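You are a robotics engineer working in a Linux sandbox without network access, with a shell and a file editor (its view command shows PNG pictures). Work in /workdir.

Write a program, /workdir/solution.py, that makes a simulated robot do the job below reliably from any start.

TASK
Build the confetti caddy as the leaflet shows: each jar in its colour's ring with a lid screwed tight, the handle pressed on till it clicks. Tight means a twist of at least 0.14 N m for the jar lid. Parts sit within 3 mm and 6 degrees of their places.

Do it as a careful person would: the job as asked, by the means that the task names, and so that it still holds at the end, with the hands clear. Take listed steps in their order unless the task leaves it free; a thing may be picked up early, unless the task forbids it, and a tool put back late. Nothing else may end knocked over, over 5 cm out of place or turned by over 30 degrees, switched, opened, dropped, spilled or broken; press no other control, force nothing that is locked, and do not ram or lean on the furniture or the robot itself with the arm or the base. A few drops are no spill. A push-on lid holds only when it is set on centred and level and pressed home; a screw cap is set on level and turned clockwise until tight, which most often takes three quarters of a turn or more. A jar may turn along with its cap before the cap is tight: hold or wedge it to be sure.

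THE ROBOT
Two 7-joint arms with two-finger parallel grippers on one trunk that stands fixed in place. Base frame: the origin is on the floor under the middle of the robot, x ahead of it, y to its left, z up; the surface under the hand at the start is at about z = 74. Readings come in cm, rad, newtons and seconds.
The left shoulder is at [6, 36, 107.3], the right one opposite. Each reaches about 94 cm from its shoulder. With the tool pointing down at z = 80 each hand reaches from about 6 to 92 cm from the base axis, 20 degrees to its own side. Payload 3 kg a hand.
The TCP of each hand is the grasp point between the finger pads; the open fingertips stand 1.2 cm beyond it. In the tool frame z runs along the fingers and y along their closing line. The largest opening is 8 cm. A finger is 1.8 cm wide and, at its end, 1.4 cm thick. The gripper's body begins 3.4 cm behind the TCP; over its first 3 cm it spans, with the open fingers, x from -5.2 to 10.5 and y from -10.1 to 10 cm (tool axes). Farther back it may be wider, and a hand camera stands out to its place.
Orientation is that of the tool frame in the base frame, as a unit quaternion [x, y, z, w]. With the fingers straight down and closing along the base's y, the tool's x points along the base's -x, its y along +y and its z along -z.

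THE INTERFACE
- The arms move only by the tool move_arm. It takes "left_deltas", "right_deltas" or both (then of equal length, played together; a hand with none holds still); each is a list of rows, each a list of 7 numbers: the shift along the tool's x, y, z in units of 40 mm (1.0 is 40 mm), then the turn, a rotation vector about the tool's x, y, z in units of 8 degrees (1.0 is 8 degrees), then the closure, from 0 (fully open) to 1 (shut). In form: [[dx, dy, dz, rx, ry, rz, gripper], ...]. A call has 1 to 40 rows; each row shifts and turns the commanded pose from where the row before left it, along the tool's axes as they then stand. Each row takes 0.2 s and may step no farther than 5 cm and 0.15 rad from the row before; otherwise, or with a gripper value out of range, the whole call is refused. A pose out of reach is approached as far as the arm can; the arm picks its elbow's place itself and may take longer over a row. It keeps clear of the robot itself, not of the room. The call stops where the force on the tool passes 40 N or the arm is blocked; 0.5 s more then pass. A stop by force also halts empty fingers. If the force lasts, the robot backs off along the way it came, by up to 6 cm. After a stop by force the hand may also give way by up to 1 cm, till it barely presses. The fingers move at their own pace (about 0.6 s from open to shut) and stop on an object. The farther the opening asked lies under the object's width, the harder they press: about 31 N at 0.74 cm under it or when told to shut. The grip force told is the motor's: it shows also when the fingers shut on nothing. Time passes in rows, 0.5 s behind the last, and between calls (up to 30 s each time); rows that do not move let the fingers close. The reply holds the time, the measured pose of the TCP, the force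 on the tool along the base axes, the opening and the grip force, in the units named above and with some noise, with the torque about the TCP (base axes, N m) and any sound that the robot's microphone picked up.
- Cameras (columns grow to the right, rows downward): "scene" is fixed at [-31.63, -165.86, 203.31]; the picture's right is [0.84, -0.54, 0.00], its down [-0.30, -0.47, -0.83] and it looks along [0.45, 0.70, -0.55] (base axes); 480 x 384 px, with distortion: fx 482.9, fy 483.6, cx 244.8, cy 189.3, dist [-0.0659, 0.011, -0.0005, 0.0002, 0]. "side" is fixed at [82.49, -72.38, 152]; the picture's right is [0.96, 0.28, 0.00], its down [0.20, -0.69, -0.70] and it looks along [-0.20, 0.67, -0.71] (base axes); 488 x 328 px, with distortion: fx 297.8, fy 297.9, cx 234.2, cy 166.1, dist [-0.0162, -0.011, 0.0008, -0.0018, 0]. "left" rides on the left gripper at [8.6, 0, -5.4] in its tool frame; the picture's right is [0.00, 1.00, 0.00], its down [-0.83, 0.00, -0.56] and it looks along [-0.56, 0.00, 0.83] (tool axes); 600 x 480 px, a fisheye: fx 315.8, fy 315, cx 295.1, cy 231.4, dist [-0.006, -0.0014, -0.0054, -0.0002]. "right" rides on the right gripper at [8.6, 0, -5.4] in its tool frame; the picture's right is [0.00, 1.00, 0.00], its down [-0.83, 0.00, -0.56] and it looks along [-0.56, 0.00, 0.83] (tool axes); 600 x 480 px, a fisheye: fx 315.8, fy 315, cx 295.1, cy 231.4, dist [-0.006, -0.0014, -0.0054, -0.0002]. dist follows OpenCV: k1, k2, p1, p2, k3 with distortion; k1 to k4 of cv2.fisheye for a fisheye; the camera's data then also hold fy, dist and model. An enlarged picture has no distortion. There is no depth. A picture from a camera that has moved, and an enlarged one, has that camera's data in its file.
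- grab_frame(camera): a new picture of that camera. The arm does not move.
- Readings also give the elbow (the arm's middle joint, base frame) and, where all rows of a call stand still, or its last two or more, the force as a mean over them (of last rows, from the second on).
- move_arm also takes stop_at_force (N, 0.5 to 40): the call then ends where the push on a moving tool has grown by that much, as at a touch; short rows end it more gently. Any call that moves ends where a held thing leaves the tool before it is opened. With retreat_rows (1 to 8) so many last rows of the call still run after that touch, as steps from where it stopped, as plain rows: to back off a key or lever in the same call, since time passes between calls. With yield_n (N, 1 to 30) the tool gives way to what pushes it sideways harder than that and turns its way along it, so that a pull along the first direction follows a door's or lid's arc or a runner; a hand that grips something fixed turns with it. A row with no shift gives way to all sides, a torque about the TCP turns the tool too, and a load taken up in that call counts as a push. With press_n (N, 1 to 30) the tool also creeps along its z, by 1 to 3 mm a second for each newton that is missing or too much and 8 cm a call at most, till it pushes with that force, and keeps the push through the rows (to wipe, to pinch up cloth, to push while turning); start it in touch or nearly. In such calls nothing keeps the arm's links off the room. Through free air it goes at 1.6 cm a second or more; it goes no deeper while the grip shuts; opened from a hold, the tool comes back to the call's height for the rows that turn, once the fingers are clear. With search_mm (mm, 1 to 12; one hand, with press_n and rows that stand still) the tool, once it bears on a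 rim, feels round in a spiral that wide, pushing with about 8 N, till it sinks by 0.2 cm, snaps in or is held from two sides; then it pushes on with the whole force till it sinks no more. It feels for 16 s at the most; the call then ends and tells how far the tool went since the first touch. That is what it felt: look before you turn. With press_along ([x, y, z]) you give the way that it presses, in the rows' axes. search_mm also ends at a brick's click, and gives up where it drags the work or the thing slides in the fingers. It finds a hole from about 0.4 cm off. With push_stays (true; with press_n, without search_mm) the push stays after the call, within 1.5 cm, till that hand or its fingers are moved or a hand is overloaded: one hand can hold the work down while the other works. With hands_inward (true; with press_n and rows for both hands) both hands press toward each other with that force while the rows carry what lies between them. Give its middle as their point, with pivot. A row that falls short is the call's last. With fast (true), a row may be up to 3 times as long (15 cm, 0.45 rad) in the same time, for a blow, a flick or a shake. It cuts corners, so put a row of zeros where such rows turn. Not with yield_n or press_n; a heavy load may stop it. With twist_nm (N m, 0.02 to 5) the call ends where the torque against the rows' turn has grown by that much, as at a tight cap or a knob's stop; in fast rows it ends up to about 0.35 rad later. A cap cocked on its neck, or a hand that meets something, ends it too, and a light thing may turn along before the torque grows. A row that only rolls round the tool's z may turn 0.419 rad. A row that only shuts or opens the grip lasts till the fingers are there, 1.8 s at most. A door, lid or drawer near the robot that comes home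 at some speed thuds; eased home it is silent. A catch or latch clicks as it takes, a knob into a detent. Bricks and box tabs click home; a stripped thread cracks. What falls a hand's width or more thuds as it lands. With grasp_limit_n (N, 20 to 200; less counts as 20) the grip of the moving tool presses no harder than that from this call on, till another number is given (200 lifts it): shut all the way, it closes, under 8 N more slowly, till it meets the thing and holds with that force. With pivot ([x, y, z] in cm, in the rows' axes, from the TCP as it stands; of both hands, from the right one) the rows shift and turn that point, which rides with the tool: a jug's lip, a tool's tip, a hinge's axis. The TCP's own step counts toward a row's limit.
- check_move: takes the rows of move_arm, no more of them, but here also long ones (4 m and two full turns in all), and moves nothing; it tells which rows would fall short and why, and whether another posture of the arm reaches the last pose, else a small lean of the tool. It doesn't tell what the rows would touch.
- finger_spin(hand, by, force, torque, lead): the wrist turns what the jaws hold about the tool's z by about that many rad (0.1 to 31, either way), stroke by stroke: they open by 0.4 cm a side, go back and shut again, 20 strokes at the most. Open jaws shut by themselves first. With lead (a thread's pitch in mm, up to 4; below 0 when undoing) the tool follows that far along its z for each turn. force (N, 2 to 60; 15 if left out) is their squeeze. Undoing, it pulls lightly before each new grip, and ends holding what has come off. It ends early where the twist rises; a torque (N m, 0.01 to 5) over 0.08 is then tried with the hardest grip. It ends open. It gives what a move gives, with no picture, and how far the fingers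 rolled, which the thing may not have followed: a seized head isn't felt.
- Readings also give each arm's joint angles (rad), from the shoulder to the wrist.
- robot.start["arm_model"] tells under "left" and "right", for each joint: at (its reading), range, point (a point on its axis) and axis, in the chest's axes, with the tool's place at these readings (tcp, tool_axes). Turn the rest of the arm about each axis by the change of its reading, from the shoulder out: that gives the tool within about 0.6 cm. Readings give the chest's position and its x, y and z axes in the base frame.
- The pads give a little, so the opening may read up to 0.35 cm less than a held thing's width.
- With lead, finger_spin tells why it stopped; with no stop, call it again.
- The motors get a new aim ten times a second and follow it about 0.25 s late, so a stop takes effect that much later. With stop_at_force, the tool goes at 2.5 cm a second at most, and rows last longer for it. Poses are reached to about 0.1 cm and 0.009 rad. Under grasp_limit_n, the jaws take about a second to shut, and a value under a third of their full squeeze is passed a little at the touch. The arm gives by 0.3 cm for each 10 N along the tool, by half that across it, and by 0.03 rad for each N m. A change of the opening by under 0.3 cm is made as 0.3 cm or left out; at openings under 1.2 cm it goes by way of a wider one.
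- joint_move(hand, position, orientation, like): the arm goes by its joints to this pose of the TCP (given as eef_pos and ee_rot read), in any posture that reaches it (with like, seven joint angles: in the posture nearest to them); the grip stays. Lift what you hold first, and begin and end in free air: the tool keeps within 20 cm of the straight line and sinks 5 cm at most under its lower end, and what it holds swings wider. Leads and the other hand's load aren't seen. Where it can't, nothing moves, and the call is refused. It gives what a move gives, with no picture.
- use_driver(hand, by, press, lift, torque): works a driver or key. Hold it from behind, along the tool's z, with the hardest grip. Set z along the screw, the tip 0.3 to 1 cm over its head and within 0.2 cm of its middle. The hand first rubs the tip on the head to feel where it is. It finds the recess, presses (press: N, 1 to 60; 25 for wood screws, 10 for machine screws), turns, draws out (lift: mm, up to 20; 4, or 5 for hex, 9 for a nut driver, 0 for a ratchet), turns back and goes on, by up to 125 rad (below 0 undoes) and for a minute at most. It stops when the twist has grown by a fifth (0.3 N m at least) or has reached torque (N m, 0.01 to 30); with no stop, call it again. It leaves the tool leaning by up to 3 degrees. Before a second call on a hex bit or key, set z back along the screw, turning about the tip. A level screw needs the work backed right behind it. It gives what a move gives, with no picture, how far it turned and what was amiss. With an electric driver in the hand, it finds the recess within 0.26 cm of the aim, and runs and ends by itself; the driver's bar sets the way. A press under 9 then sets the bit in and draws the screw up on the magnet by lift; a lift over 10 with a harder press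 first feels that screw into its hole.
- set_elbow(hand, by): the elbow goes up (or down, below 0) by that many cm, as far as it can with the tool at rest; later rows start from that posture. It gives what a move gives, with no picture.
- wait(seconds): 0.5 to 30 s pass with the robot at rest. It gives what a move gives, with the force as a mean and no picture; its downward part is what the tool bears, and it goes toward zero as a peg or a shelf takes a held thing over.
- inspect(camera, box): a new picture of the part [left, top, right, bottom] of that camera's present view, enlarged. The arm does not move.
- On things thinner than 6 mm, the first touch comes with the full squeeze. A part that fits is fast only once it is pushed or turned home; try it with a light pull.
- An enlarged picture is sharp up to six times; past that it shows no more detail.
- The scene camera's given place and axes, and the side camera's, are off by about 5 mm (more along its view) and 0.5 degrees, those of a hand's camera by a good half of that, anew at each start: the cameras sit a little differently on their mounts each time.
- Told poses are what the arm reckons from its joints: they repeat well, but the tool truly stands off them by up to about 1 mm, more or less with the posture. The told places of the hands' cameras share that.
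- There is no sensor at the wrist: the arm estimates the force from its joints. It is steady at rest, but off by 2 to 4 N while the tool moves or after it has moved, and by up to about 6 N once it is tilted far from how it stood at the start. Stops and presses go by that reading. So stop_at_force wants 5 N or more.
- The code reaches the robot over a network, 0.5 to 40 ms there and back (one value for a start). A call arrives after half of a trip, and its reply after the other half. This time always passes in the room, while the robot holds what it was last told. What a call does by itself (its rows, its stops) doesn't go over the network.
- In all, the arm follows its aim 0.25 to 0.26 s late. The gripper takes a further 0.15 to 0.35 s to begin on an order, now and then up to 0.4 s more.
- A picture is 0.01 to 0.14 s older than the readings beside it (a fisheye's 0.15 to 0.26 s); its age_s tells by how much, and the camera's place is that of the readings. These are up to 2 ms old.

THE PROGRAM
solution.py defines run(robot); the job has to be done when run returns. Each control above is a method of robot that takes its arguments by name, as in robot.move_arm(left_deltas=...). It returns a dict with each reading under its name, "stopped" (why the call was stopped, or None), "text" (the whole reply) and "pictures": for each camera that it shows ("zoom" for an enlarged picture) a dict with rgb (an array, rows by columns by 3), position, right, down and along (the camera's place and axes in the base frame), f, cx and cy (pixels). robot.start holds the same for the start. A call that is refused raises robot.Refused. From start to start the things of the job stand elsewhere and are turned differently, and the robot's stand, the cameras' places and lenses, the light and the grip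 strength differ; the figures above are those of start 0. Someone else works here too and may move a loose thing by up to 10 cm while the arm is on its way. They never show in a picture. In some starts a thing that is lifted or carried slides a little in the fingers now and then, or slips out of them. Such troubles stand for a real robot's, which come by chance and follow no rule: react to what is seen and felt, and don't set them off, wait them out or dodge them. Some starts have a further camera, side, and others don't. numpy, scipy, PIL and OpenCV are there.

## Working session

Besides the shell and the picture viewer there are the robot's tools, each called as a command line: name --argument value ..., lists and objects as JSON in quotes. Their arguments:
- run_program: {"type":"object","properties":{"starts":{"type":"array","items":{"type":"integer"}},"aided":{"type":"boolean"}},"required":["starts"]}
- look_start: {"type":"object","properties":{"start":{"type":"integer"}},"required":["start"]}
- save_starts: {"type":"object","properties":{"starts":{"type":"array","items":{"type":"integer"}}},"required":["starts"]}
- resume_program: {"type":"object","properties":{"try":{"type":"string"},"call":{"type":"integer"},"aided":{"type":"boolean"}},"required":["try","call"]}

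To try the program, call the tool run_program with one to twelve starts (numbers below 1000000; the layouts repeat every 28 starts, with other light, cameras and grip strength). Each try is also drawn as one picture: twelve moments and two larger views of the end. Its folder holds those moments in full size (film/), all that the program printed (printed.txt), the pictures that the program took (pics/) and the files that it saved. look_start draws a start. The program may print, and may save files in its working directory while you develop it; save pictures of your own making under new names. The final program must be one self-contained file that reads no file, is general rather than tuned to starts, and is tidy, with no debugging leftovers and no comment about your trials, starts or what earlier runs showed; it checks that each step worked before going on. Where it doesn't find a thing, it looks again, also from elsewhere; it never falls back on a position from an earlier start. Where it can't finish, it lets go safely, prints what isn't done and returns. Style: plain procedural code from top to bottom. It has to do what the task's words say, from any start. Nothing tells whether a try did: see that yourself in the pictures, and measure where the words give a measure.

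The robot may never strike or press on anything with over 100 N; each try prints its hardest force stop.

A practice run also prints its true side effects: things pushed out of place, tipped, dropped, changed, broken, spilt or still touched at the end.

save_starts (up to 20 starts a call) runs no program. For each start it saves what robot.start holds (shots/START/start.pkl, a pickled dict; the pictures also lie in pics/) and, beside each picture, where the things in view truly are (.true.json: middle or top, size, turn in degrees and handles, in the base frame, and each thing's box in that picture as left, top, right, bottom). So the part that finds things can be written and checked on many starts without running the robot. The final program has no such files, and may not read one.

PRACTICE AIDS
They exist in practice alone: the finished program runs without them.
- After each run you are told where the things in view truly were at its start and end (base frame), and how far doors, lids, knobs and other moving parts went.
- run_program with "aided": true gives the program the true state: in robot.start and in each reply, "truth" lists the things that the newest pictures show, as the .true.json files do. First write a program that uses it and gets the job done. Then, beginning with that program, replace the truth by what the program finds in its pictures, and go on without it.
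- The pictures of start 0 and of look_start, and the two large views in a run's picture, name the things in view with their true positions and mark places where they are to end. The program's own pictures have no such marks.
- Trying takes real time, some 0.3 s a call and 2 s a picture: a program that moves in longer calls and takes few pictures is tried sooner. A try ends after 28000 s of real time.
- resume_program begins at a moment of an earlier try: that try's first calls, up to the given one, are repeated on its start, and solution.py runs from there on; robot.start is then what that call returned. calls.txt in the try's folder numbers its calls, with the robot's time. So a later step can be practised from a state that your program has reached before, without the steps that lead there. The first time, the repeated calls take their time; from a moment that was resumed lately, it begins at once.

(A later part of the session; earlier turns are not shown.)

```bash
cd /workdir && cat src/30_arms.py src/40_plan.py
```

```text
# ---------------------------------------------------------------- moving the arms

def tool_pose(hand):
    return np.array(readings[hand + '_eef_pos'], float), Rotation.from_quat(readings[hand + '_ee_rot']).as_matrix()


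def pointing(yaw, tilt=0, bearing=0):
    """A tool orientation: straight down and rolled by yaw, then tilted so that the fingers point toward a bearing."""
    return tipped(-tilt, bearing) @ turn(UP * yaw) @ DOWN


def raised(pose, height):
    return pose[0] + UP * height, pose[1]


def posture(hand, p, R):
    """For tool poses: how far the arm is stretched, whether its wrist can take them, the wrist's place and the forearm's way."""
    dot = lambda a, b: (a * b).sum(-1, keepdims=True)
    along, shoulder = R[..., 2], SHOULDERS[hand]
    outward = unit(p - 20.7 * along - shoulder)
    offset = -unit(outward - dot(outward, along) * along)
    for _ in range(8):
        wrist = p - 20.7 * along + 8.8 * offset
        stretch, way = np.linalg.norm(wrist - shoulder, axis=-1, keepdims=True), unit(wrist - shoulder)
        bend = np.arccos(np.clip((stretch ** 2 + 39.3 ** 2 - 32.7 ** 2) / (2 * stretch * 39.3), -1, 1)) + .21
        forearm = np.cos(bend) * way - np.sin(bend) * unit(UP - way[..., 2:] * way)
        offset = unit(offset - unit(forearm - dot(forearm, along) * along))
    roll = -SIDE[hand] * np.arctan2(dot(np.cross(offset, R[..., 0]), along), dot(offset, R[..., 0]))
    roll = (roll + 1.25 * np.pi) % (2 * np.pi) - np.pi
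    easy = (np.abs(roll) < 2.65) & (dot(forearm, along) < .95) & (dot(offset, outward * [1, 1, 0]) < 0) & (stretch > 26)
    return stretch[..., 0], easy[..., 0], wrist, forearm


def tilt_and_yaw(hand, pose):
    """Splits an orientation into tilt and yaw; the yaw wraps round where the wrist's roll ends."""
    p, R = pose
    tilt = swing(-UP, R[:, 2])
    level = turn(-tilt) @ R
    middle = np.arctan2(*(p - SHOULDERS[hand])[1::-1]) - SIDE[hand] * np.pi / 4
    return np.append(tilt, (np.arctan2(-level[1, 0], -level[0, 0]) - middle + np.pi) % (2 * np.pi) - np.pi + middle)


def line(hand, start, end, step=4.5):
    """The poses along a straight move that starts and ends gently."""
    a, b = tilt_and_yaw(hand, start), tilt_and_yaw(hand, end)
    steps = max(np.linalg.norm(end[0] - start[0]) / step, (np.linalg.norm((b - a)[:3]) + abs((b - a)[3])) / .14)
    count = int(1.25 * steps) + 1
    shares = np.cumsum(np.minimum(np.minimum(np.arange(count) + 1, count - np.arange(count)), max(count / 5, 1)))
    return [(start[0] + (end[0] - start[0]) * t, turn((a + (b - a) * t)[:3]) @ pointing((a + (b - a) * t)[3]))
            for t in shares / shares[-1]]


def rows_for(hand, path):
    poses = [tool_pose(hand), *path]
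    steps = [compose(invert(a), b) for a, b in zip(poses, poses[1:])]
    return [[*(p / 4).tolist(), *(Rotation.from_matrix(R).as_rotvec(degrees=True) / 8).tolist(), closures[hand]]
            for p, R in steps]


def play(robot, paths, **options):
    """Takes the hands along their paths; tells why they were stopped, if they were."""
    count = max(len(path) for path in paths.values())
    rows = {hand: rows_for(hand, path + path[-1:] * (count - len(path))) for hand, path in paths.items()}
    for first in range(0, count, 40):
        readings.update(robot.move_arm(**{hand + '_deltas': rows[hand][first:first + 40] for hand in rows}, **options))
        sounds.append(str(readings.pop('heard', '')))
        log_move(paths, options)  #dbg
        if readings['stopped']:
            break
    return readings['stopped']


def move(robot, **routes):
    """Moves the hands through free air by way of the given poses."""
    paths = {}
    for hand, route in routes.items():
        paths[hand] = []
        for start, end in zip([tool_pose(hand), *route], route):
            paths[hand] += line(hand, start, end) + [end]
    stopped = play(robot, paths)
    for hand, route in routes.items():
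        if not stopped and .3 < np.linalg.norm(route[-1][0] - tool_pose(hand)[0]) < 3:
            stopped = play(robot, {hand: line(hand, tool_pose(hand), route[-1])})
        p, R = compose(invert(route[-1]), tool_pose(hand))
        if stopped or np.linalg.norm(p) > 1.2 or Rotation.from_matrix(R).magnitude() > .08:
            raise Trouble(f'the {hand} arm did not get to its aim')


def raise_elbow(robot, hand):
    """Keeps the shoulder from drifting into a flipped posture, in which the arm cannot reach across."""
    if abs(readings[hand + '_joint angles'][2]) > .6:
        readings.update(robot.set_elbow(hand=hand, by=20))


def feel(robot, hand, end, force, step=.4):
    """Moves slowly toward a pose until the tool meets something; tells whether it did."""
    return bool(play(robot, {hand: line(hand, tool_pose(hand), end, step)}, stop_at_force=force))


def press(robot, hand, force, path=None, **options):
    """Pushes straight down with a steady force, at rest or along a path."""
    pose = tool_pose(hand)
    return play(robot, {hand: path or [pose] * 8}, press_n=force, press_along=(-pose[1][2]).tolist(), **options)


def set_grip(robot, hand, width, **options):
    closures[hand] = float(np.clip(1 - width / 8, 0, 1))
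    play(robot, {hand: [tool_pose(hand)]}, **options)
    return readings[hand + '_gripper_width']


def wide_view(robot, hand):
    return make_view(robot.grab_frame(camera=hand)['pictures'][hand], hand, readings[hand + '_gripper_width'])


def close_view(robot, hand, point, radius):
    """An enlarged picture of what lies within a radius of a point."""
    lens, (p, R) = robot.start['pictures'][hand], tool_pose(hand)
    camera = dict(eye=p + R @ CAMERA_PLACE, axes=CAMERA_AXES @ R.T, f=(lens['f'], lens['f']),
                  middle=(lens['cx'], lens['cy']), fisheye=lens['dist'].tolist())
    size = np.array(lens['rgb'].shape[1::-1])
    half = np.clip(lens['f'] * np.arctan(radius / np.linalg.norm(point - camera['eye'])), 50, size.min() / 2 - 5)
    middle = np.clip(project(camera, point), half, size - half)
    box = [int(x) for x in (*(middle - half), *(middle + half))]
    return make_view(robot.inspect(camera=hand, box=box)['pictures']['zoom'], hand, readings[hand + '_gripper_width'])


# ---------------------------------------------------------------- keeping clear of things

def block(pose, half_x, half_y, radius, top):
    """An obstacle: a rounded rectangle that reaches from the floor up to top."""
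    return [*pose[0][:2], np.arctan2(pose[1][1, 0], pose[1][0, 0]), half_x, half_y, radius, top]


def wall(distance, top):
    """Keeps the hands out of the space behind the mat, where the leaflet and the bins stand."""
    return block(compose(scene['mat'], (np.array([SLABS['mat'][0] + distance + 30, 0, 0]), LEVEL)), 30, 90, 0, top)


def obstacles(*skipped):
    blocks = [block(scene['mat'], 200, 200, 0, TABLE), block(scene['base'], 0, 0, .7, POST_TOP)]
    blocks += [wall(distance, top) for distance, top in ((5.4, 77), (6.7, 82), (8.5, 87), (10.3, 92), (12, 130))]
    blocks += [block(pose, half_x, half_y, .2, pose[0][2]) for pose, half_x, half_y in slabs(*skipped)]
    for part in others(*skipped):
        p, R = part['pose']
        for radius, low, high in BULK[part['kind']]:
            ends = p + np.outer([low, high], R[:, 2])
            run = (ends[1] - ends[0])[:2]
            flat = (ends.mean(0), turn(UP * np.arctan2(run[1], run[0])))
            top = ends[:, 2].max() + radius * np.hypot(*R[:2, 2])
            rounding = radius * abs(R[2, 2])
            blocks.append(block(flat, np.hypot(*run) / 2, radius - rounding, rounding + .3, top + .05))
    return np.array(blocks, np.float32)


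def distances(points, blocks):
    """How far each point is from the nearest obstacle."""
    x, y, yaw, half_x, half_y, radius, top = np.asarray(blocks, np.float32).T
    dx, dy, dz = (points[..., i, None].astype(np.float32) - c for i, c in enumerate((x, y, top)))
    signed = lambda a, b: np.hypot(np.maximum(a, 0), np.maximum(b, 0)) + np.minimum(np.maximum(a, b), 0)
    flat = signed(np.abs(dx * np.cos(yaw) + dy * np.sin(yaw)) - half_x, np.abs(dy * np.cos(yaw) - dx * np.sin(yaw)) - half_y)
    return signed(flat - radius, dz).min(-1)


def hand_points(width):
    """Points on the gripper in the tool frame, and the room that each of them needs."""
    boxes = hand_boxes(width)
    fingers = np.vstack([box_points(low, high, .8) for low, high in boxes[:6]])
    body = np.vstack([*(box_points(low, high, 1.5) for low, high in boxes[6:]),
                      *(circle_edges(0, 0, z, 4.4)[:, :3] for z in (-10.5, -12.5, -14.5, -17))])
    return np.vstack([fingers, body]), np.repeat([.15, .5], [len(fingers), len(body)])


def room(hand, tool, points, needs, blocks):
    """How much more room than they need the gripper, its load and the arm have at a tool pose."""
    _, _, wrist, forearm = posture(hand, *tool)
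    arm = np.array([tool[0] - 20.7 * tool[1][:, 2], wrist, wrist - 10 * forearm, wrist - 20 * forearm])
    return min((distances(tool[0] + points @ tool[1].T, blocks) - needs).min(), distances(arm, blocks).min() - 7)


def travel(robot, hand, goal):
    """Goes up, across above everything in the way, and down to a tool pose."""
    raise_elbow(robot, hand)
    points, needs = hand_points(max(readings[hand + '_gripper_width'], 8 * (1 - closures[hand])))
    load = loads.get(hand)
    if load:
        carried = load['grasp'][0] + surface(load['kind']) @ load['grasp'][1].T
        points, needs = np.vstack([points, carried]), np.append(needs, np.full(len(carried), .5))
    blocks, start = np.vstack([obstacles(*loads.values()), wall(2, 83)]), tool_pose(hand)
    for level, back in itertools.product(np.arange(max(start[0][2], goal[0][2]), 125, 2), (0, 8)):
        tops = [(np.array([p[0] - b, p[1], level]), R) for (p, R), b in ((start, 0), (start, back), (goal, back), (goal, 0))]
        if all(room(hand, pose, points, needs, blocks) > 1.2 for pose in line(hand, tops[1], tops[2], 2)):
            route = [*tops, goal]
            return move(robot, **{hand: [b for a, b in zip([start, *route], route) if b is goal or not np.allclose(a[0], b[0])
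                                         or not np.allclose(a[1], b[1])]})
    raise Trouble(f'no free way for the {hand} hand')


def park(robot, hand):
    if np.linalg.norm(tool_pose(hand)[0] - PARKED[hand][0]) > 3:
        travel(robot, hand, PARKED[hand])


# ---------------------------------------------------------------- choosing grasps

def grasps(kind):
    """The ways to hold a part: (its pose in the tool frame, the width gripped, how much less good the hold is)."""
    points, found = surface(kind), []
    for height, width, steepest, penalty in GRIPS[kind]:
        boxes = hand_boxes(width + .1) + np.repeat([0, .3], [6, 5])[:, None, None] * [[-1], [1]]
        for pitch in np.radians(np.arange(-steepest, steepest + 1, 7.5)):
            R = turn([0, pitch, 0]) @ DOWN
            # The fingertips must not reach past the underside of a lying part.
            shy = max(0, .9 * (abs(R[0, 2]) + abs(R[2, 2])) - width / 2 + .27) * (abs(pitch) > .7)
            p = UP * .25 - height * R[:, 2] + shy * np.sign(R[2, 0]) * R[:, 0]
            placed = (p + points @ R.T)[:, None]
            if not ((placed > boxes[:, 0]) & (placed < boxes[:, 1])).all(2).any():
                found.append(((p, R), width, penalty + shy))
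    return found


def tool_choices(pose, grasp):
    """The tool poses all round a part's axis that hold it in a given way."""
    p, R = pose
    if abs(R[2, 2]) < .995:
        R = tipped(tilt_of(pose), np.arctan2(R[1, 2], R[0, 2])) @ turn(UP * np.arctan2(R[1, 2], R[0, 2]))
    R = R @ turn(AROUND[:, None] * UP) @ grasp[1].T
    return p - R @ grasp[0], R


def grasp_costs(part, pose, ways, more_blocks=()):
    """How awkward it is to hold a part at a pose: by hand, way of holding, and turn round the part's axis."""
    blocks = np.vstack([obstacles(part), *more_blocks])
    blocks = blocks[[distances(pose[0], [b]) < 25 for b in blocks]]
    costs = np.full((2, len(ways), len(AROUND)), np.inf)
    for g, (grasp, width, penalty) in enumerate(ways):
        places, Rs = tool_choices(pose, grasp)
        points, needs = hand_points(width + OPENING)
        tilts = np.arccos(np.clip(-Rs[:, 2, 2], -1, 1))
        postures = [posture(hand, places, Rs) for hand in HANDS]
        usable = [easy & (stretch < 71.6) & (tilts < 1.2) & (places[:, 1] * SIDE[hand] > -27)
                  for hand, (stretch, easy, _, _) in zip(HANDS, postures)]
        for a in np.flatnonzero(np.any(usable, 0)):
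            placed = places[a] + points @ Rs[a].T
            if placed[:, 2].min() < TABLE:
                continue
            spare, behind = distances(placed, blocks) - needs, distances(placed, [wall(2, 83)])
            if spare.min() < 0:
                continue
            cost = penalty + 3 * tilts[a] ** 2 + 3 * Rs[a, 2, 1] ** 2 + .2 * (1 + Rs[a, 0, 0])
            cost += max(0, 1 - behind.min()) + 6 * max(0, .5 - behind[np.abs(points[:, 1]) > 5.2].min())
            cost += max(0, 1 - spare[placed[:, 2] > pose[0][2] - .3].min()) ** 2 * 2 + 4 * max(0, .15 - spare.min())
            for h, (stretch, _, wrist, _) in enumerate(postures):
                if usable[h][a] and distances(wrist[a], blocks) > 7:
                    costs[h, g, a] = cost + max(0, stretch[a] - 67) ** 3 / 20
    return costs


def rests_for(part, lying):
    """Free places where a part can be put down to be taken up again in another way, or by the other hand."""
    kind, blocks = part['kind'], obstacles(part)
    spots = scene['base'][0] + np.array([(x, y, 0) for x in (-15.5, -11) for y in range(-24, 25, 4)]) @ scene['base'][1].T
    free = np.minimum(distances(spots * [1, 1, 0] + UP * 75.2, blocks[blocks[:, 6] > 75]), 8) - np.abs(spots[:, 1]) / 20
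    chosen = []
    for spot in spots[np.argsort(-free)]:
        if len(chosen) < 3 and all(np.linalg.norm(spot - other) > 7 for other in chosen):
            chosen.append(spot)
    if lying:
        attitudes = [tipped(np.radians(LYING[kind]), bearing) for bearing in np.arange(8) * np.pi / 4] if kind in LYING else []
    else:
        attitudes = [LEVEL] * (kind in ('jar', 'closed jar', 'lid', 'handle'))
    poses = [(resting(kind, spot, R), R) for spot in chosen[:2 if lying else 3] for R in attitudes]
    rests = [dict(pose=pose, depth=0, mark=None) for pose in poses
             if distances(pose[0] + surface(kind) @ pose[1].T, blocks[blocks[:, 6] > 75]).min() > 1]
    holes = [seat_for(name) for name in SEATS if kind == SEATS[name][0] == 'pillar' and not lying and not part_in(name)]
    return rests + holes


def stop_costs(part, stop, ways):
    """The grasp costs at a seat or a rest. The handle goes onto its post only in an upright grip, where it cannot swivel."""
    slanted = np.array([stop['mark'] == 'post' and grasp[1][2, 2] > -.96 for grasp, _, _ in ways])
    return np.where(slanted[:, None], np.inf, grasp_costs(part, stop['pose'], ways))


def plan(part, goals):
    """The next move that brings a part toward one of its goals, by way of two rests at most. None if there is no way."""
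    ways = grasps(part['kind'])
    over_turns = lambda costs: costs if part['kind'] == 'plate' else costs.min(2, keepdims=True)
    starts = [part['pose']] + [(part['pose'][0], part['pose'][1] @ DOWN)] * (part['kind'] == 'pillar')
    firsts = [grasp_costs(part, pose, ways) for pose in starts]
    stops, tables, best = [], [], (np.inf,)
    for stage in range(3 if goals and np.isfinite(firsts).any() else 0):
        more = rests_for(part, lying=stage == 2) if stage else goals
        stops, tables = stops + more, tables + [stop_costs(part, stop, ways) for stop in more]
        links = np.array([[(over_turns(a) + over_turns(b)).min() + REGRASP for b in tables] for a in tables])
        direct = links[:, :len(goals)].min(1)
        onward = np.minimum(direct, (links + direct).min(1))
        onward[:len(goals)] = 0
        for start, first in zip(starts, firsts):
            for stop, table, rest in zip(stops, tables, onward):
                total = over_turns(first) + over_turns(table) + rest
                if total.min() < best[0]:
                    best = total.min(), np.unravel_index(total.argmin(), total.shape), start, first, stop, table
        if best[0] < REGRASP * (1 + 2 * stage):
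            break
    if np.isinf(best[0]):
        return None
    cost, (h, g, a), start, first, stop, table = best
    grasp, width, _ = ways[g]
    turns = [a, a] if part['kind'] == 'plate' else [first[h, g].argmin(), table[h, g].argmin()]
    take, give = (tool_choices(pose, grasp)[1][i] for pose, i in zip((start, stop['pose']), turns))
    return dict(cost=cost, hand=HANDS[h], grasp=(grasp[0], take.T @ start[1]), width=width, start=start, stop=stop,
                take=take, give=give, arc=tool_choices(stop['pose'], grasp)[1][free_arc(table[h, g])])


def free_arc(costs):
    """The longest clockwise run of turns round a part's axis that are all nearly as good as the best one."""
    free, count = costs < costs.min() + 3, len(costs)
    runs = [list(itertools.takewhile(lambda i: free[i], np.arange(first, first - count, -1) % count)) for first in range(count)]
    return max(runs, key=len)
```

```bash
cd /workdir && cat src/50_survey.py src/60_handle.py
```

```text
# ---------------------------------------------------------------- looking round

def sweep(robot, middle, rows, sides, height):
    """Takes pictures with both hands at each distance ahead (rows) and to the side."""
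    views = []
    for i, side in enumerate(sides):
        for x in rows[::(-1) ** i]:
            for hand in HANDS:
                raise_elbow(robot, hand)
            move(robot, **{hand: [(np.array([x, middle + SIDE[hand] * side, height]), DOWN)] for hand in HANDS})
            views += [wide_view(robot, hand) for hand in HANDS]
    return views


def find_base(views, mat):
    yaws = np.arctan2(mat[1][1, 0], mat[1][0, 0]) + np.radians(np.arange(-30, 31, 3))
    base, _ = find_slab('base', views, mat[0], 17, 44, yaws)
    base = lock_on('base', base, best_views(views, base[0], 4), 2, .25, turn(np.arange(-.3, .31, .02)[:, None] * UP))
    return fit('base', base, best_views(views, base[0], 4), [.4, .4, .05, 0, 0, .02])


def find_work(robot, shift):
    """Finds the mat and the base, and measures the cameras' mounts by looking at the base from several sides."""
    views = sweep(robot, shift, [44, 56], [17], 105)
    mat, _ = find_slab('mat', views, np.array([65, 0]), 45, 75, np.radians(np.arange(-12, 13, 2)))
    base = find_base(views, mat)
    if match('base', base, views) < .3:
        raise Trouble('the base is not in sight')
    scene.update(mat=mat, base=base)
    for hand in HANDS:
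        park(robot, OTHER[hand])
        for yaw, tilt, back, height in (-90, 10, 2, 99), (-20, 25, 16, 95), (50, 0, 4, 99):
            yaw, tilt, bearing = np.radians([yaw * SIDE[hand], tilt, -25 * SIDE[hand]])
            p, R = base[0] * [1, 1, 0] + height * UP - back * heading(yaw), pointing(yaw, tilt, bearing)
            while posture(hand, p, R)[0] > 70:
                p = p + unit(SHOULDERS[hand] - p) * [1, 1, 0]
            move(robot, **{hand: [(p, R)]})
            views += [close_view(robot, hand, base[0], 14), wide_view(robot, hand)]
    base, count = calibrate(views, calibrate(views, base)[0])
    if count < 3:
        raise Trouble("the base's holes do not show")
    scene['base'] = base
    scene['wood'] = {hand: tints_at([view for view in views if view['hand'] == hand],
                                    base[0] + flat_grid(0, 5, 11, 1).reshape(-1, 3) @ base[1].T) for hand in HANDS}


def track_caddy(views, reach):
    """Measures anew where the base lies, or the plate on it; the seated parts go with it. Tells whether it shows."""
    plate = part_in('well plate')
    kind, pose = ('plate', plate['pose']) if plate else ('base', scene['base'])
    views = [unobstructed(view, kind, pose[0]) for view in views]
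    found = lock_on(kind, pose, views, reach, .15, turn(np.arange(-4, 5)[:, None] * reach / 70 * UP))
    found = fit(kind, found, views, [.2, .2, .15, 0, 0, .015], .25)
    quality = match(kind, found, views)
    note('caddy', kind=kind, before=pose, pose=found, quality=quality, seen=share_seen(kind, found, views[0]))  #dbg
    if quality > .3:
        scene['base'] = raised(found, scene['base'][0][2] - pose[0][2])
        for part in parts:
            part['pose'] = seat_for(part['seat'])['pose'] if part['seat'] else part['pose']
    return quality > .3


def find_fixtures(views):
    """Measures anew where the caddy, the mat and the pillars' rack lie."""
    near = best_views(views, scene['base'][0], 4)
    if not track_caddy(near, 2) and not track_caddy(near, 10):
        raise Trouble('the caddy is not where it was')
    mat = lock_on('mat', scene['mat'], views, 2, .25, turn(np.arange(-.06, .061, .01)[:, None] * UP))
    scene['mat'] = mat = fit('mat', mat, views, [1, 1, 0, 0, 0, .01])
    yaws = np.arctan2(mat[1][1, 0], mat[1][0, 0]) + np.radians(np.arange(-6, 7, 3))
    scene['rack'], _ = find_slab('rack', views, mat[0], 14, 41, yaws)


def refit(part, views):
    """Measures a resting part's pose anew; tells how well it matches the pictures."""
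    kind, (p, R) = part['kind'], part['pose']
    views = [unobstructed(view, kind, p, part) for view in views]
    if kind == 'plate':
        pose = fit(kind, lock_on(kind, (p, R), views, .6), views, [.2, .2, .05, .005, .005, .02], .3)
    else:
        pose = fit(kind, lock_on(kind, (p, R), views, .5, .1), views, [.15, .15, .06, .06, .06, .06], .25)
        if tilt_of(pose) < .08 and tilt_of((p, R)) < .2:
            pose = fit(kind, (np.append(pose[0][:2], p[2]), turn(swing(R[:, 2], UP)) @ R), views, [.2, .2, .04, 0, 0, 0], .2)
    part['pose'] = pose
    quality = match(kind, pose, views)
    note('refit', kind=kind, before=(p, R), pose=pose, quality=quality, seen=share_seen(kind, pose, views[-1]))  #dbg
    return quality


def check_seats(views):
    """Measures the seated parts anew. One that is off its seat counts as loose again; one that is gone is forgotten."""
    covered = ('plate', 'pillar') if part_in('well plate') else ()
    for part in [part for part in parts if part['seat'] and part['kind'] not in covered]:
        if refit(part, best_views(views, part['pose'][0], 6)) < .2:
            parts[:] = others(part)
        elif sits_in(part, part['seat']):
            part['pose'] = seat_for(part['seat'])['pose']
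        else:
            part['seat'] = None


def survey(robot):
    """Looks over the whole work surface and finds all loose parts anew; from further places, too, if some are missing."""
    for hand in HANDS:
        park(robot, hand)
        set_grip(robot, hand, 8)
    x, y, _ = scene['base'][0]
    parts[:], views = [part for part in parts if part['seat']], []
    for ahead, sides in (0, [40, 17]), (-4, [28, 46]), (2, [34, 14]):
        views += sweep(robot, y, [max(x - 28 + ahead, 38), x - 16 + ahead, x - 4 + ahead], sides, 97)
        find_fixtures(views)
        check_seats(views)
        if not any(part['kind'] == 'plate' for part in parts):
            find_plate(views)
        for kind, colours in dict.fromkeys(stock):
            find_parts(kind, colours, stock.count((kind, colours)), views)
        if len(parts) > len(stock):
            break
    name_jars(views)
    for part, name in itertools.product(parts, SEATS):
        if part['name'] in (name, 'pillar') and SEATS[name][0] in part['kind'] and sits_in(part, name):
            part.update(seat=name, pose=seat_for(name)['pose'])
    tools = [part['pose'][0] for part in parts if part['kind'] in TOOL_HOLES and not part['seat'] and tilt_of(part['pose']) < .2]
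    if len(tools) == 2 and np.linalg.norm(tools[0] - tools[1]) < 7:
        yaw = np.arctan2(*(tools[0] - tools[1])[1::-1]) + np.pi / 2
        scene['stand'] = np.append(np.mean(tools, 0)[:2], SLABS['stand'][2]), turn(UP * yaw)
    note('survey', scene=scene, parts=parts, mounts=mounts, views=len(views))  #dbg


# ---------------------------------------------------------------- picking and placing

def aim(part, pose, near):
    """The tool pose, in an orientation near the given one, at which a gripped part has a given pose."""
    p, R = part['grasp']
    tool = pose[1] @ R.T if part['kind'] == 'plate' else turn(swing(near @ R[:, 2], pose[1][:, 2])) @ near
    return pose[0] - tool @ p, tool


def drawn_back(tool, distance):
    """A tool pose moved away from what lies between the fingers, as nearly upward as these allow."""
    p, R = tool
    return p + distance * unit(UP - R[2, 1] * R[:, 1]), R


def check_neighbours(part, view):
    """Makes sure that the loose parts round a part, as far as they show, still are where they were."""
    for other in others(part):
        kind, pose = other['kind'], other['pose']
        if not other['seat'] and np.linalg.norm(pose[0] - part['pose'][0]) < 16:
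            clear = unobstructed(view, kind, pose[0], other)
            if share_seen(kind, pose, clear) > .6:
                quality = match(kind, lock_on(kind, pose, [clear], .4, .1), [clear])
                note('neighbour', kind=kind, pose=pose, quality=quality)  #dbg
                if quality < .12:
                    raise Trouble(f'a {kind} beside the {part["name"]} has moved')


def locate_held(part, tool, views, doubt):
    """Measures where a part that may have slid in the fingers is; a new pose must match better by doubt."""
    kind, pose = part['kind'], compose(tool, part['grasp'])
    if kind == 'plate':
        choices = [fit(kind, pose, views, size * np.array([.1, .1, .15, .03, .03, .05]), size * .3, pose[1]) for size in (1, 2, 4)]
    else:
        choices = [fit(kind, pose, views, [.06, .05, .06, .01, .02, .01], .2, tool[1])]
        for pitches in [0], np.arange(-8, 9) * .06:
            slid = lock_on(kind, pose, views, 2, .07, turn(np.outer(pitches, tool[1][:, 1])), tool[1][:, [0, 2, 1]])
            choices.append(fit(kind, slid, views, [.2, .05, .2, .01, .05, .01], .2, tool[1]))
    qualities = [match(kind, choice, views) for choice in (pose, *choices)]
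    best = np.argmax(np.subtract(qualities, [0, doubt, doubt + .1, doubt + .17]))
    part['pose'] = (pose, *choices)[best]
    note('hold', kind=kind, before=pose, pose=part['pose'], quality=qualities[best], seen=share_seen(kind, pose, views[0]), tool=tool, all=qualities)  #dbg
    if qualities[best] < .2:
        raise Trouble(f'the {part["name"]} does not sit in the fingers as it should')
    part['grasp'] = compose(invert(tool), part['pose'])


def holds(hand, part):
    return abs(readings[hand + '_gripper_width'] - part['width'] + .1) < .45


def check_hold(robot, hand, doubt=.08):
    """Makes sure that the hand still carries its part and measures how that sits; gives the picture taken."""
    part, tool = loads[hand], tool_pose(hand)
    if not holds(hand, part):
        raise Trouble(f'the {part["name"]} has slipped in the fingers')
    view = close_view(robot, hand, compose(tool, part['grasp'])[0] - UP * 2, 14 if part['kind'] == 'plate' else 7)
    locate_held(part, tool, [view], doubt)
    return view


def grip(robot, hand, part):
    """Shuts the fingers on a part, which centres it between them."""
    set_grip(robot, hand, 0)
    if not holds(hand, part):
        set_grip(robot, hand, part['width'] + OPENING)
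        raise Trouble(f'the fingers missed the {part["name"]}')
    p, R = compose(invert(tool_pose(hand)), part['pose'])
    part['grasp'] = p * [1, 0, 1], turn(swing(R[:, 2], unit(R[:, 2] * [1, 0, 1]))) @ R
    loads[hand] = part


def reach_for(robot, part, way):
    """Brings the open fingers round a part, looking at it on the way down, and shuts them."""
    hand = way['hand']
    part.update(pose=way['start'], grasp=way['grasp'], width=way['width'])
    goal = lambda: aim(part, part['pose'], way['take'])
    park(robot, OTHER[hand])
    set_grip(robot, hand, way['width'] + OPENING)
    top = (part['pose'][0] + surface(part['kind']) @ part['pose'][1].T)[:, 2].max()
    gap = max(top - goal()[0][2], 0) + 1.8
    travel(robot, hand, drawn_back(goal(), gap + 4))
    wide = wide_view(robot, hand)
    check_neighbours(part, wide)
    views = [wide]
    for lower in (True, False):
        views.append(close_view(robot, hand, part['pose'][0], 14 if part['kind'] == 'plate' else 6))
        if refit(part, views[-2:]) < .25 or match(part['kind'], part['pose'], views[-1:]) < .15:
            raise Trouble(f'the {part["name"]} is not where it was')
        move(robot, **{hand: [drawn_back(goal(), gap)]})
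    if feel(robot, hand, goal(), 7):
        raise Trouble(f'the fingers met something beside the {part["name"]}')
    grip(robot, hand, part)
    part['origin'] = seat_for(part['seat']) if part['seat'] else dict(pose=part['pose'], depth=2.5, mark=None)


def lift(robot, hand):
    """Draws the gripped part straight up out of its place."""
    part = loads[hand]
    part['seat'] = None
    end = raised(tool_pose(hand), 6)
    if feel(robot, hand, end, 20, .5):
        raise Trouble(f'the {part["name"]} did not come along')
    check_hold(robot, hand, -.03)


def look_at_caddy(robot, hand):
    if not track_caddy([wide_view(robot, hand)], .8):
        raise Trouble('the caddy is not where it was')


def find_seat(robot, hand, name, view):
    """The pose of a seat as seen from where the hand is: by the whole caddy first, then by its hole, ring or jar."""
    if name != 'well plate':
        look_at_caddy(robot, hand)
    seat = seat_for(name)
    (p, R), mark = seat['pose'], seat['mark']
    if mark in MARK_HEIGHTS:
        pose = np.append(p[:2], scene['base'][0][2] + MARK_HEIGHTS[mark]), R
        view = unobstructed(view, mark, pose[0], part_in(name.replace('lid', 'jar')))
        found = fit(mark, lock_on(mark, pose, [view], .25, .06), [view], [.1, .1, .02, 0, 0, 0], .15)
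        note('mark', kind=mark, before=pose, pose=found, quality=match(mark, found, [view]), seen=share_seen(mark, found, view))  #dbg
        if match(mark, found, [view]) > .3:
            p = np.append(found[0][:2], p[2])
    return p, R


def sink(robot, hand, height, stop):
    """Lowers the tool until what it holds bears; where that is above the given height, feels for the way in."""
    left = lambda: tool_pose(hand)[0][2] - height
    push = lambda force: feel(robot, hand, raised(tool_pose(hand), -left() - .6), force, .2)
    push(7)
    note('touch', name=stop.get('name'), left=left())  #dbg
    for twist in (.01, -.02, .03, -.04) * bool(stop['mark']):
        if left() < .35:
            break
        press(robot, hand, 10)
        p, R = tool_pose(hand)
        if left() > max(stop['depth'] - .45, .35):
            press(robot, hand, 12, search_mm=3)
        elif left() > .35:
            play(robot, {hand: [(p + .3 * UP, R), (p + .3 * UP, turn(UP * twist) @ R)]})
        push(7)
        note('search', name=stop.get('name'), left=left())  #dbg
    return left()


def set_down(robot, hand, stop, near):
    """Brings the carried part to a seat or a rest and lowers it until it bears there."""
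    part, pose = loads[hand], stop['pose']
    travel(robot, hand, raised(aim(part, pose, near), stop['depth'] + 2.5))
    view = check_hold(robot, hand)
    if stop['mark']:
        pose = find_seat(robot, hand, stop['name'], view)
    goal = aim(part, pose, near)
    move(robot, **{hand: [raised(goal, stop['depth'] + 2), raised(goal, stop['depth'] + .6)]})
    left = sink(robot, hand, goal[0][2], stop)
    part['pose'] = compose(tool_pose(hand), part['grasp'])
    if stop['mark'] and abs(left) > .5:
        raise Trouble(f'the {part["name"]} did not go home')


def let_go(robot, hand, seat):
    """Opens the fingers, draws them off and checks that the part has stayed."""
    part = loads.pop(hand)
    set_grip(robot, hand, part['width'] + OPENING)
    part['seat'] = seat
    move(robot, **{hand: [drawn_back(tool_pose(hand), 6)]})
    quality = refit(part, [close_view(robot, hand, part['pose'][0], 14 if part['kind'] == 'plate' else 6)])
    if quality < .2 or seat and not sits_in(part, seat):
        part['seat'] = None
        raise Trouble(f'the {part["name"]} did not stay where it was put')
    if seat:
        note('seated', name=seat, pose=part['pose'], seat=seat_for(seat)['pose'])  #dbg
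        part['pose'] = seat_for(seat)['pose']


def bring(robot, part, goals, way):
    """Brings a part to one of its goals, by way of rests where that needs another grip. The hand still holds it there."""
    for _ in range(5):
        if way is None:
            break
        note('way', name=part['name'], way=way)  #dbg
        if way['stop'].get('name') == 'well plate':
            # The plate will hide the base, so the base is measured beforehand from the same posture.
            park(robot, OTHER[way['hand']])
            travel(robot, way['hand'], (way['stop']['pose'][0] + UP * (way['stop']['depth'] + 4.3), way['give']))
            look_at_caddy(robot, way['hand'])
        reach_for(robot, part, way)
        lift(robot, way['hand'])
        set_down(robot, way['hand'], way['stop'], way['arc'][0] if way['stop']['mark'] == 'jar' else way['give'])
        if any(way['stop'] is goal for goal in goals):
            return way
        let_go(robot, way['hand'], None)
        way = plan(part, goals)
    raise Trouble(f'no way to bring the {part["name"]} to its place')


def put_away(robot, hand):
    """Puts a carried part back where it came from, or else on a free place that suits the grip."""
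    part = loads[hand]
    move(robot, **{hand: [raised(tool_pose(hand), 5)]})
    for stop in part['origin'], *rests_for(part, False), *rests_for(part, True):
        costs = grasp_costs(part, stop['pose'], [(part['grasp'], part['width'], 0)])[HANDS.index(hand), 0]
        if np.isfinite(costs.min()):
            set_down(robot, hand, stop, tool_choices(stop['pose'], part['grasp'])[1][costs.argmin()])
            return let_go(robot, hand, stop.get('name'))


def withdraw(robot, hand):
    """Opens the fingers, takes them up and away, and brings the arm into its usual posture."""
    set_grip(robot, hand, min(readings[hand + '_gripper_width'] + OPENING, 8))
    p, R = tool = tool_pose(hand)
    clear = (p - 8 * R[:, 2], R) if R[2, 2] > -.3 else drawn_back(tool, 5)
    play(robot, {hand: line(hand, tool, clear) + line(hand, clear, raised(clear, max(100 - clear[0][2], 0)))})
    angles = readings[hand + '_joint angles']
    if abs(angles[0]) > 1.8 or abs(angles[2]) > 1.8:
        place = PARKED[hand][0] + 8 * UP
        usual = [.3 * SIDE[hand], .1, 0, 2, 0, 1, .3 * SIDE[hand]]
        readings.update(robot.joint_move(hand=hand, position=place.tolist(), orientation=[0, 1, 0, 0], like=usual))


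def free_hands(robot):
    """Leaves both hands empty and clear of the work, whatever they were doing."""
    for hand in sorted(HANDS, key=lambda hand: hand in loads):
        if hand in loads and readings[hand + '_gripper_width'] > .5:
            with contextlib.suppress(Trouble):
                park(robot, OTHER[hand])
                put_away(robot, hand)
        if loads.pop(hand, None) and readings[hand + '_gripper_width'] > .5:
            feel(robot, hand, raised(tool_pose(hand), TABLE + 1 - tool_pose(hand)[0][2]), 7)
        withdraw(robot, hand)
```

```bash
cd /workdir && cat src/70_job.py src/90_debug.py; ls; ls runs 2>/dev/null | tail -30
```

```text
# ---------------------------------------------------------------- lids

def screw_in_place(robot, hand, jar, arc, angle):
    """Turns a lid clockwise on its jar, stroke by stroke, under a light push."""
    while angle > 0:
        start, stroke = tool_pose(hand), min(angle, max(len(arc) - 1, 1) * AROUND[1])
        axis = compose(start, jar['grasp'])[0]
        turning = lambda pose, by: [(axis + turn(UP * a) @ (pose[0] - axis), turn(UP * a) @ pose[1])
                                    for a in np.linspace(0, by, int(abs(by) / .14) + 2)]
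        if press(robot, hand, 6, turning(start, -stroke)) or not holds(hand, jar):
            raise Trouble(f'the lid of the {jar["name"]} does not turn')
        angle -= stroke
        note('stroke', stroke=stroke, drop=start[0][2] - tool_pose(hand)[0][2])  #dbg
        if angle > 0:
            set_grip(robot, hand, jar['width'] + OPENING)
            play(robot, {hand: turning(raised(turning(start, -stroke)[-1], -.055 * stroke), min(stroke, angle))})
            set_grip(robot, hand, 0)


def hand_over(robot, jar, giver, taker, width):
    """Shuts one hand on a jar that the other holds, and opens the other."""
    held = dict(jar)
    jar['width'] = width
    try:
        grip(robot, taker, jar)
    except Trouble:
        jar.update(held)
        raise
    del loads[giver]
    set_grip(robot, giver, held['width'] + 2.2)


def tighten(robot, hand, jar):
    """Holds a lifted jar by its body with the other hand and turns its lid until the twist is high enough."""
    helper, (x, y, _) = OTHER[hand], scene['base'][0]
    travel(robot, hand, aim(jar, (np.array([max(x - 14, 52), y / 2 + 4 * SIDE[hand], 97]), LEVEL), DOWN))
    check_hold(robot, hand)
    R = pointing(-1.35 * SIDE[helper], 1.62, -1.35 * SIDE[helper])
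    beside = lambda gap: (jar['pose'][0] - 2.2 * jar['pose'][1][:, 2] - (gap + .25) * R[:, 2], R)
    set_grip(robot, helper, 6)
    travel(robot, helper, beside(8))
    carry = dict(jar), tool_pose(hand)[1]
    locate_held(jar, tool_pose(hand), [close_view(robot, helper, jar['pose'][0], 7)], 0)
    move(robot, **{helper: [beside(3)]})
    if feel(robot, helper, beside(0), 8):
        raise Trouble(f'the {helper} hand met the {jar["name"]} too early')
    hand_over(robot, jar, hand, helper, 3.8)
    p, axes = jar['pose']
    over = p + 4.95 * axes[:, 2], turn(swing(UP, axes[:, 2])) @ DOWN
    move(robot, **{hand: [over]})
    readings.update(robot.finger_spin(hand=hand, by=9, force=20, torque=.22, lead=3.5))
    note('spin', text=readings['text'][-130:], stopped=readings['stopped'])  #dbg
    jar['fast'] = 'rose to the torque' in str(readings['stopped'])
    move(robot, **{hand: [over]})
    close_view(robot, helper, jar['pose'][0], 7); note('spun', name=jar['name'])  #dbg
    # The felt twist is noisy, so a last stroke goes on until the lightly shut fingers slide on the lid.
    set_grip(robot, hand, 0, grasp_limit_n=24)
    play(robot, {hand: [(over[0], over[1] @ turn(UP * angle)) for angle in np.linspace(.1, .8, 8)]})
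    set_grip(robot, hand, 5.6, grasp_limit_n=200)
    check_hold(robot, helper)
    note('spun', name=jar['name'])  #dbg
    move(robot, **{hand: [aim(carry[0], jar['pose'], carry[1])]})
    hand_over(robot, jar, helper, hand, 3.4)
    move(robot, **{helper: [beside(8)]})
    park(robot, helper)


def close_jar(robot, name, part, way):
    """Starts a lid on a seated jar, takes the jar out to tighten the lid, and puts it back into its ring."""
    jar, ring = part_in(name.replace('lid', 'jar')), seat_for(name.replace('lid', 'jar'))
    if part is jar:
        reach_for(robot, jar, dict(way, take=way['arc'][0]))
    else:
        way = bring(robot, part, [way['goal']], way)
        parts[:] = others(part)
        stock.remove(('lid', part['colours']))
        stock[stock.index(('jar', jar['colours']))] = 'closed jar', jar['colours']
        jar.update(kind='closed jar', width=part['width'], grasp=compose(part['grasp'], (-UP * LID_ON_JAR, LEVEL)), origin=ring)
        loads[way['hand']] = jar
    hand = way['hand']
    screw_in_place(robot, hand, jar, way['arc'], 4.4)
    lift(robot, hand)
    tighten(robot, hand, jar)
    set_down(robot, hand, ring, way['give'])
    let_go(robot, hand, ring['name'])
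    if not jar['fast']:
        raise Trouble(f'the {name} did not get tight')


# ---------------------------------------------------------------- the job

def clear_round_base(robot):
    """Moves aside the lids and the handle where the built caddy would keep the hands from them."""
    caddy = [block(scene['base'], 6.25, 12.5, .2, 80.2), block(scene['base'], 3.4, 6.2, 2.2, 86), block(scene['base'], 0, 10.6, 1, 87)]
    for part in parts:
        if part['kind'] in ('lid', 'handle') and not part['seat'] and distances(part['pose'][0], caddy) < 12:
            ways = grasps(part['kind'])
            cost = lambda pose: grasp_costs(part, pose, ways, caddy).min()
            if cost(part['pose']) > 8:
                rests = [rest for lying in (False, True) for rest in rests_for(part, lying) if cost(rest['pose']) < 3]
                way = plan(part, rests)
                if way:
                    let_go(robot, bring(robot, part, rests, way)['hand'], None)


def press_handle(robot, handle, way):
    """Pushes the handle down on its post with the shut fingertips, harder and harder until it clicks."""
    hand, R = way['hand'], way['give']
    clicked = lambda: any('snap' in sound for sound in sounds)
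    if not clicked():
        park(robot, OTHER[hand])
        touching = handle['pose'][0] + 4.2 * UP - 1.15 * R[:, 2], R
        travel(robot, hand, raised(touching, 3))
        set_grip(robot, hand, 0)
        feel(robot, hand, raised(touching, -1), 6, .2)
        for force in 12, 18, 24, 30:
            if not clicked():
                press(robot, hand, force)
                note('press', force=force, z=tool_pose(hand)[0] - touching[0], clicked=clicked())  #dbg
        if not clicked():
            feel(robot, hand, raised(tool_pose(hand), -.4), 8, .05)
        move(robot, **{hand: [raised(touching, 5)]})
    handle['fast'] = clicked()
    if not handle['fast']:
        raise Trouble('the handle did not click')


def steps_left():
    """The steps that are not done; a lid has to be tight on a seated jar, and the handle has to have clicked."""
    done = [part['seat'] for part in parts if part['kind'] != 'handle']
    done += [part['seat'].replace('jar', 'lid') for part in parts if part['seat'] and part.get('fast')]
    return [name for name in SEATS if name not in done]


def parts_for(name):
    """The parts that could go to a seat: upright ones before others, near ones before far ones."""
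    kind, begun = SEATS[name][0], part_in(name.replace('lid', 'jar'))
    if begun and begun['kind'] != 'jar':
        return [begun]
    loose = [part for part in parts if part['name'] in (name, kind) and part['name'] != 'jar' and not part['seat']]
    return sorted(loose, key=lambda part: (tilt_of(part['pose']) > .1, np.linalg.norm(part['pose'][0] - seat_for(name)['pose'][0])))


def next_step():
    """The next step of the leaflet; among steps of one kind, an easy one goes before an awkward one."""
    left, options = steps_left(), []
    for name in [name for name in left if SEATS[name][0] == SEATS[left[0]][0]]:
        for part in parts_for(name)[:3]:
            seat = seat_for(part['seat'] or name)
            way = plan(part, [seat])
            if way:
                options.append((name, part, dict(way, goal=seat)))
                if way['cost'] < 2 * REGRASP:
                    return options[-1]
    if not options:
        raise Trouble(f'no part for the {left[0]} is in sight and in reach')
    return min(options, key=lambda option: option[2]['cost'])


def build(robot):
    while steps_left():
        name, part, way = next_step()
        if SEATS[name][0] == 'lid':
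            close_jar(robot, name, part, way)
        elif part['seat']:
            press_handle(robot, part, way)
        else:
            sounds.clear()
            let_go(robot, bring(robot, part, [way['goal']], way)['hand'], name)
        note('done', name=name)  #dbg


def run(robot):
    readings.update(robot.start)
    fewest, idle = len(SEATS), 0
    while idle < 5:
        try:
            if 'wood' not in scene:
                find_work(robot, (0, 6, -6, 3, -3)[idle])
            survey(robot)
            if not steps_left():
                break
            clear_round_base(robot)
            build(robot)
        except (Trouble, robot.Refused) as trouble:
            print('Looking again:', trouble)
            note('trouble', text=str(trouble))  #dbg
            with contextlib.suppress(robot.Refused):
                free_hands(robot)
        idle = 0 if len(steps_left()) < fewest else idle + 1
        fewest = min(fewest, len(steps_left()))
    for hand in HANDS:
        with contextlib.suppress(Trouble, robot.Refused, KeyError):
            park(robot, hand)
    print('Not done: ' + ', '.join(steps_left()) if steps_left() else 'The caddy is built.')


import pickle, time, traceback, copy
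LOG, NOTES, COUNT = [], [], dict(calls=0, pictures=0)


def note(tag, **data):
    NOTES.append(copy.deepcopy(dict(data, tag=tag, time=readings.get('time'), call=COUNT['calls'], picture=COUNT['pictures'], truth=COUNT.get('truth'))))
    if tag in ('done', 'trouble', 'survey'):
        pickle.dump(NOTES, open('notes.pkl', 'wb'))
    if tag in ('done', 'survey'):
        pickle.dump(dict(scene=scene, parts=parts, mounts=mounts, stock=stock, closures=closures), open('state%d.pkl' % COUNT['calls'], 'wb'))


def log_move(paths, options):
    NOTES.append(dict(tag='move', call=COUNT['calls'], time=readings['time'], options=options, stopped=readings['stopped'], text=readings['text'],
                      ends={h: p[-1] for h, p in paths.items()}, tools={h: tool_pose(h) for h in paths}))


class Watched:
    def __init__(self, robot):
        self.robot, self.start, self.Refused = robot, robot.start, robot.Refused

    def __getattr__(self, name):
        def call(**arguments):
            COUNT['calls'] += 1
            reply = getattr(self.robot, name)(**arguments)
            if reply.get('pictures'):
                COUNT['pictures'] += 1
                COUNT['truth'] = [(t['name'], t.get('centre'), t.get('yaw'), t.get('tilt')) for t in reply.get('truth', [])]
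            return reply
        return call


plain_run = run


def run(robot):
    began = time.time()
    try:
        plain_run(Watched(robot))
    except Exception:
        print(*[l for l in traceback.format_exc().splitlines() if "File" in l][-3:], traceback.format_exc().splitlines()[-1])
    pickle.dump(NOTES, open('notes.pkl', 'wb'))
    print('sim %.0f real %.0f calls %d' % (readings['time'], time.time() - began, COUNT['calls']))
__pycache__
exp
mk.sh
pics
runs
shots
solution.py
src
start0
tmp
021_start7
022_start0
022_start7
023_start0
024_start0
024_start7
025_start0
025_start7
026_start0
026_start13
026_start7
027_start7
028_start0
028_start5
028_start7
029_start0
029_start5
029_start7
030_start0
030_start1
030_start10
030_start11
030_start12
030_start2
030_start3
030_start4
030_start5
030_start6
030_start8
030_start9
```

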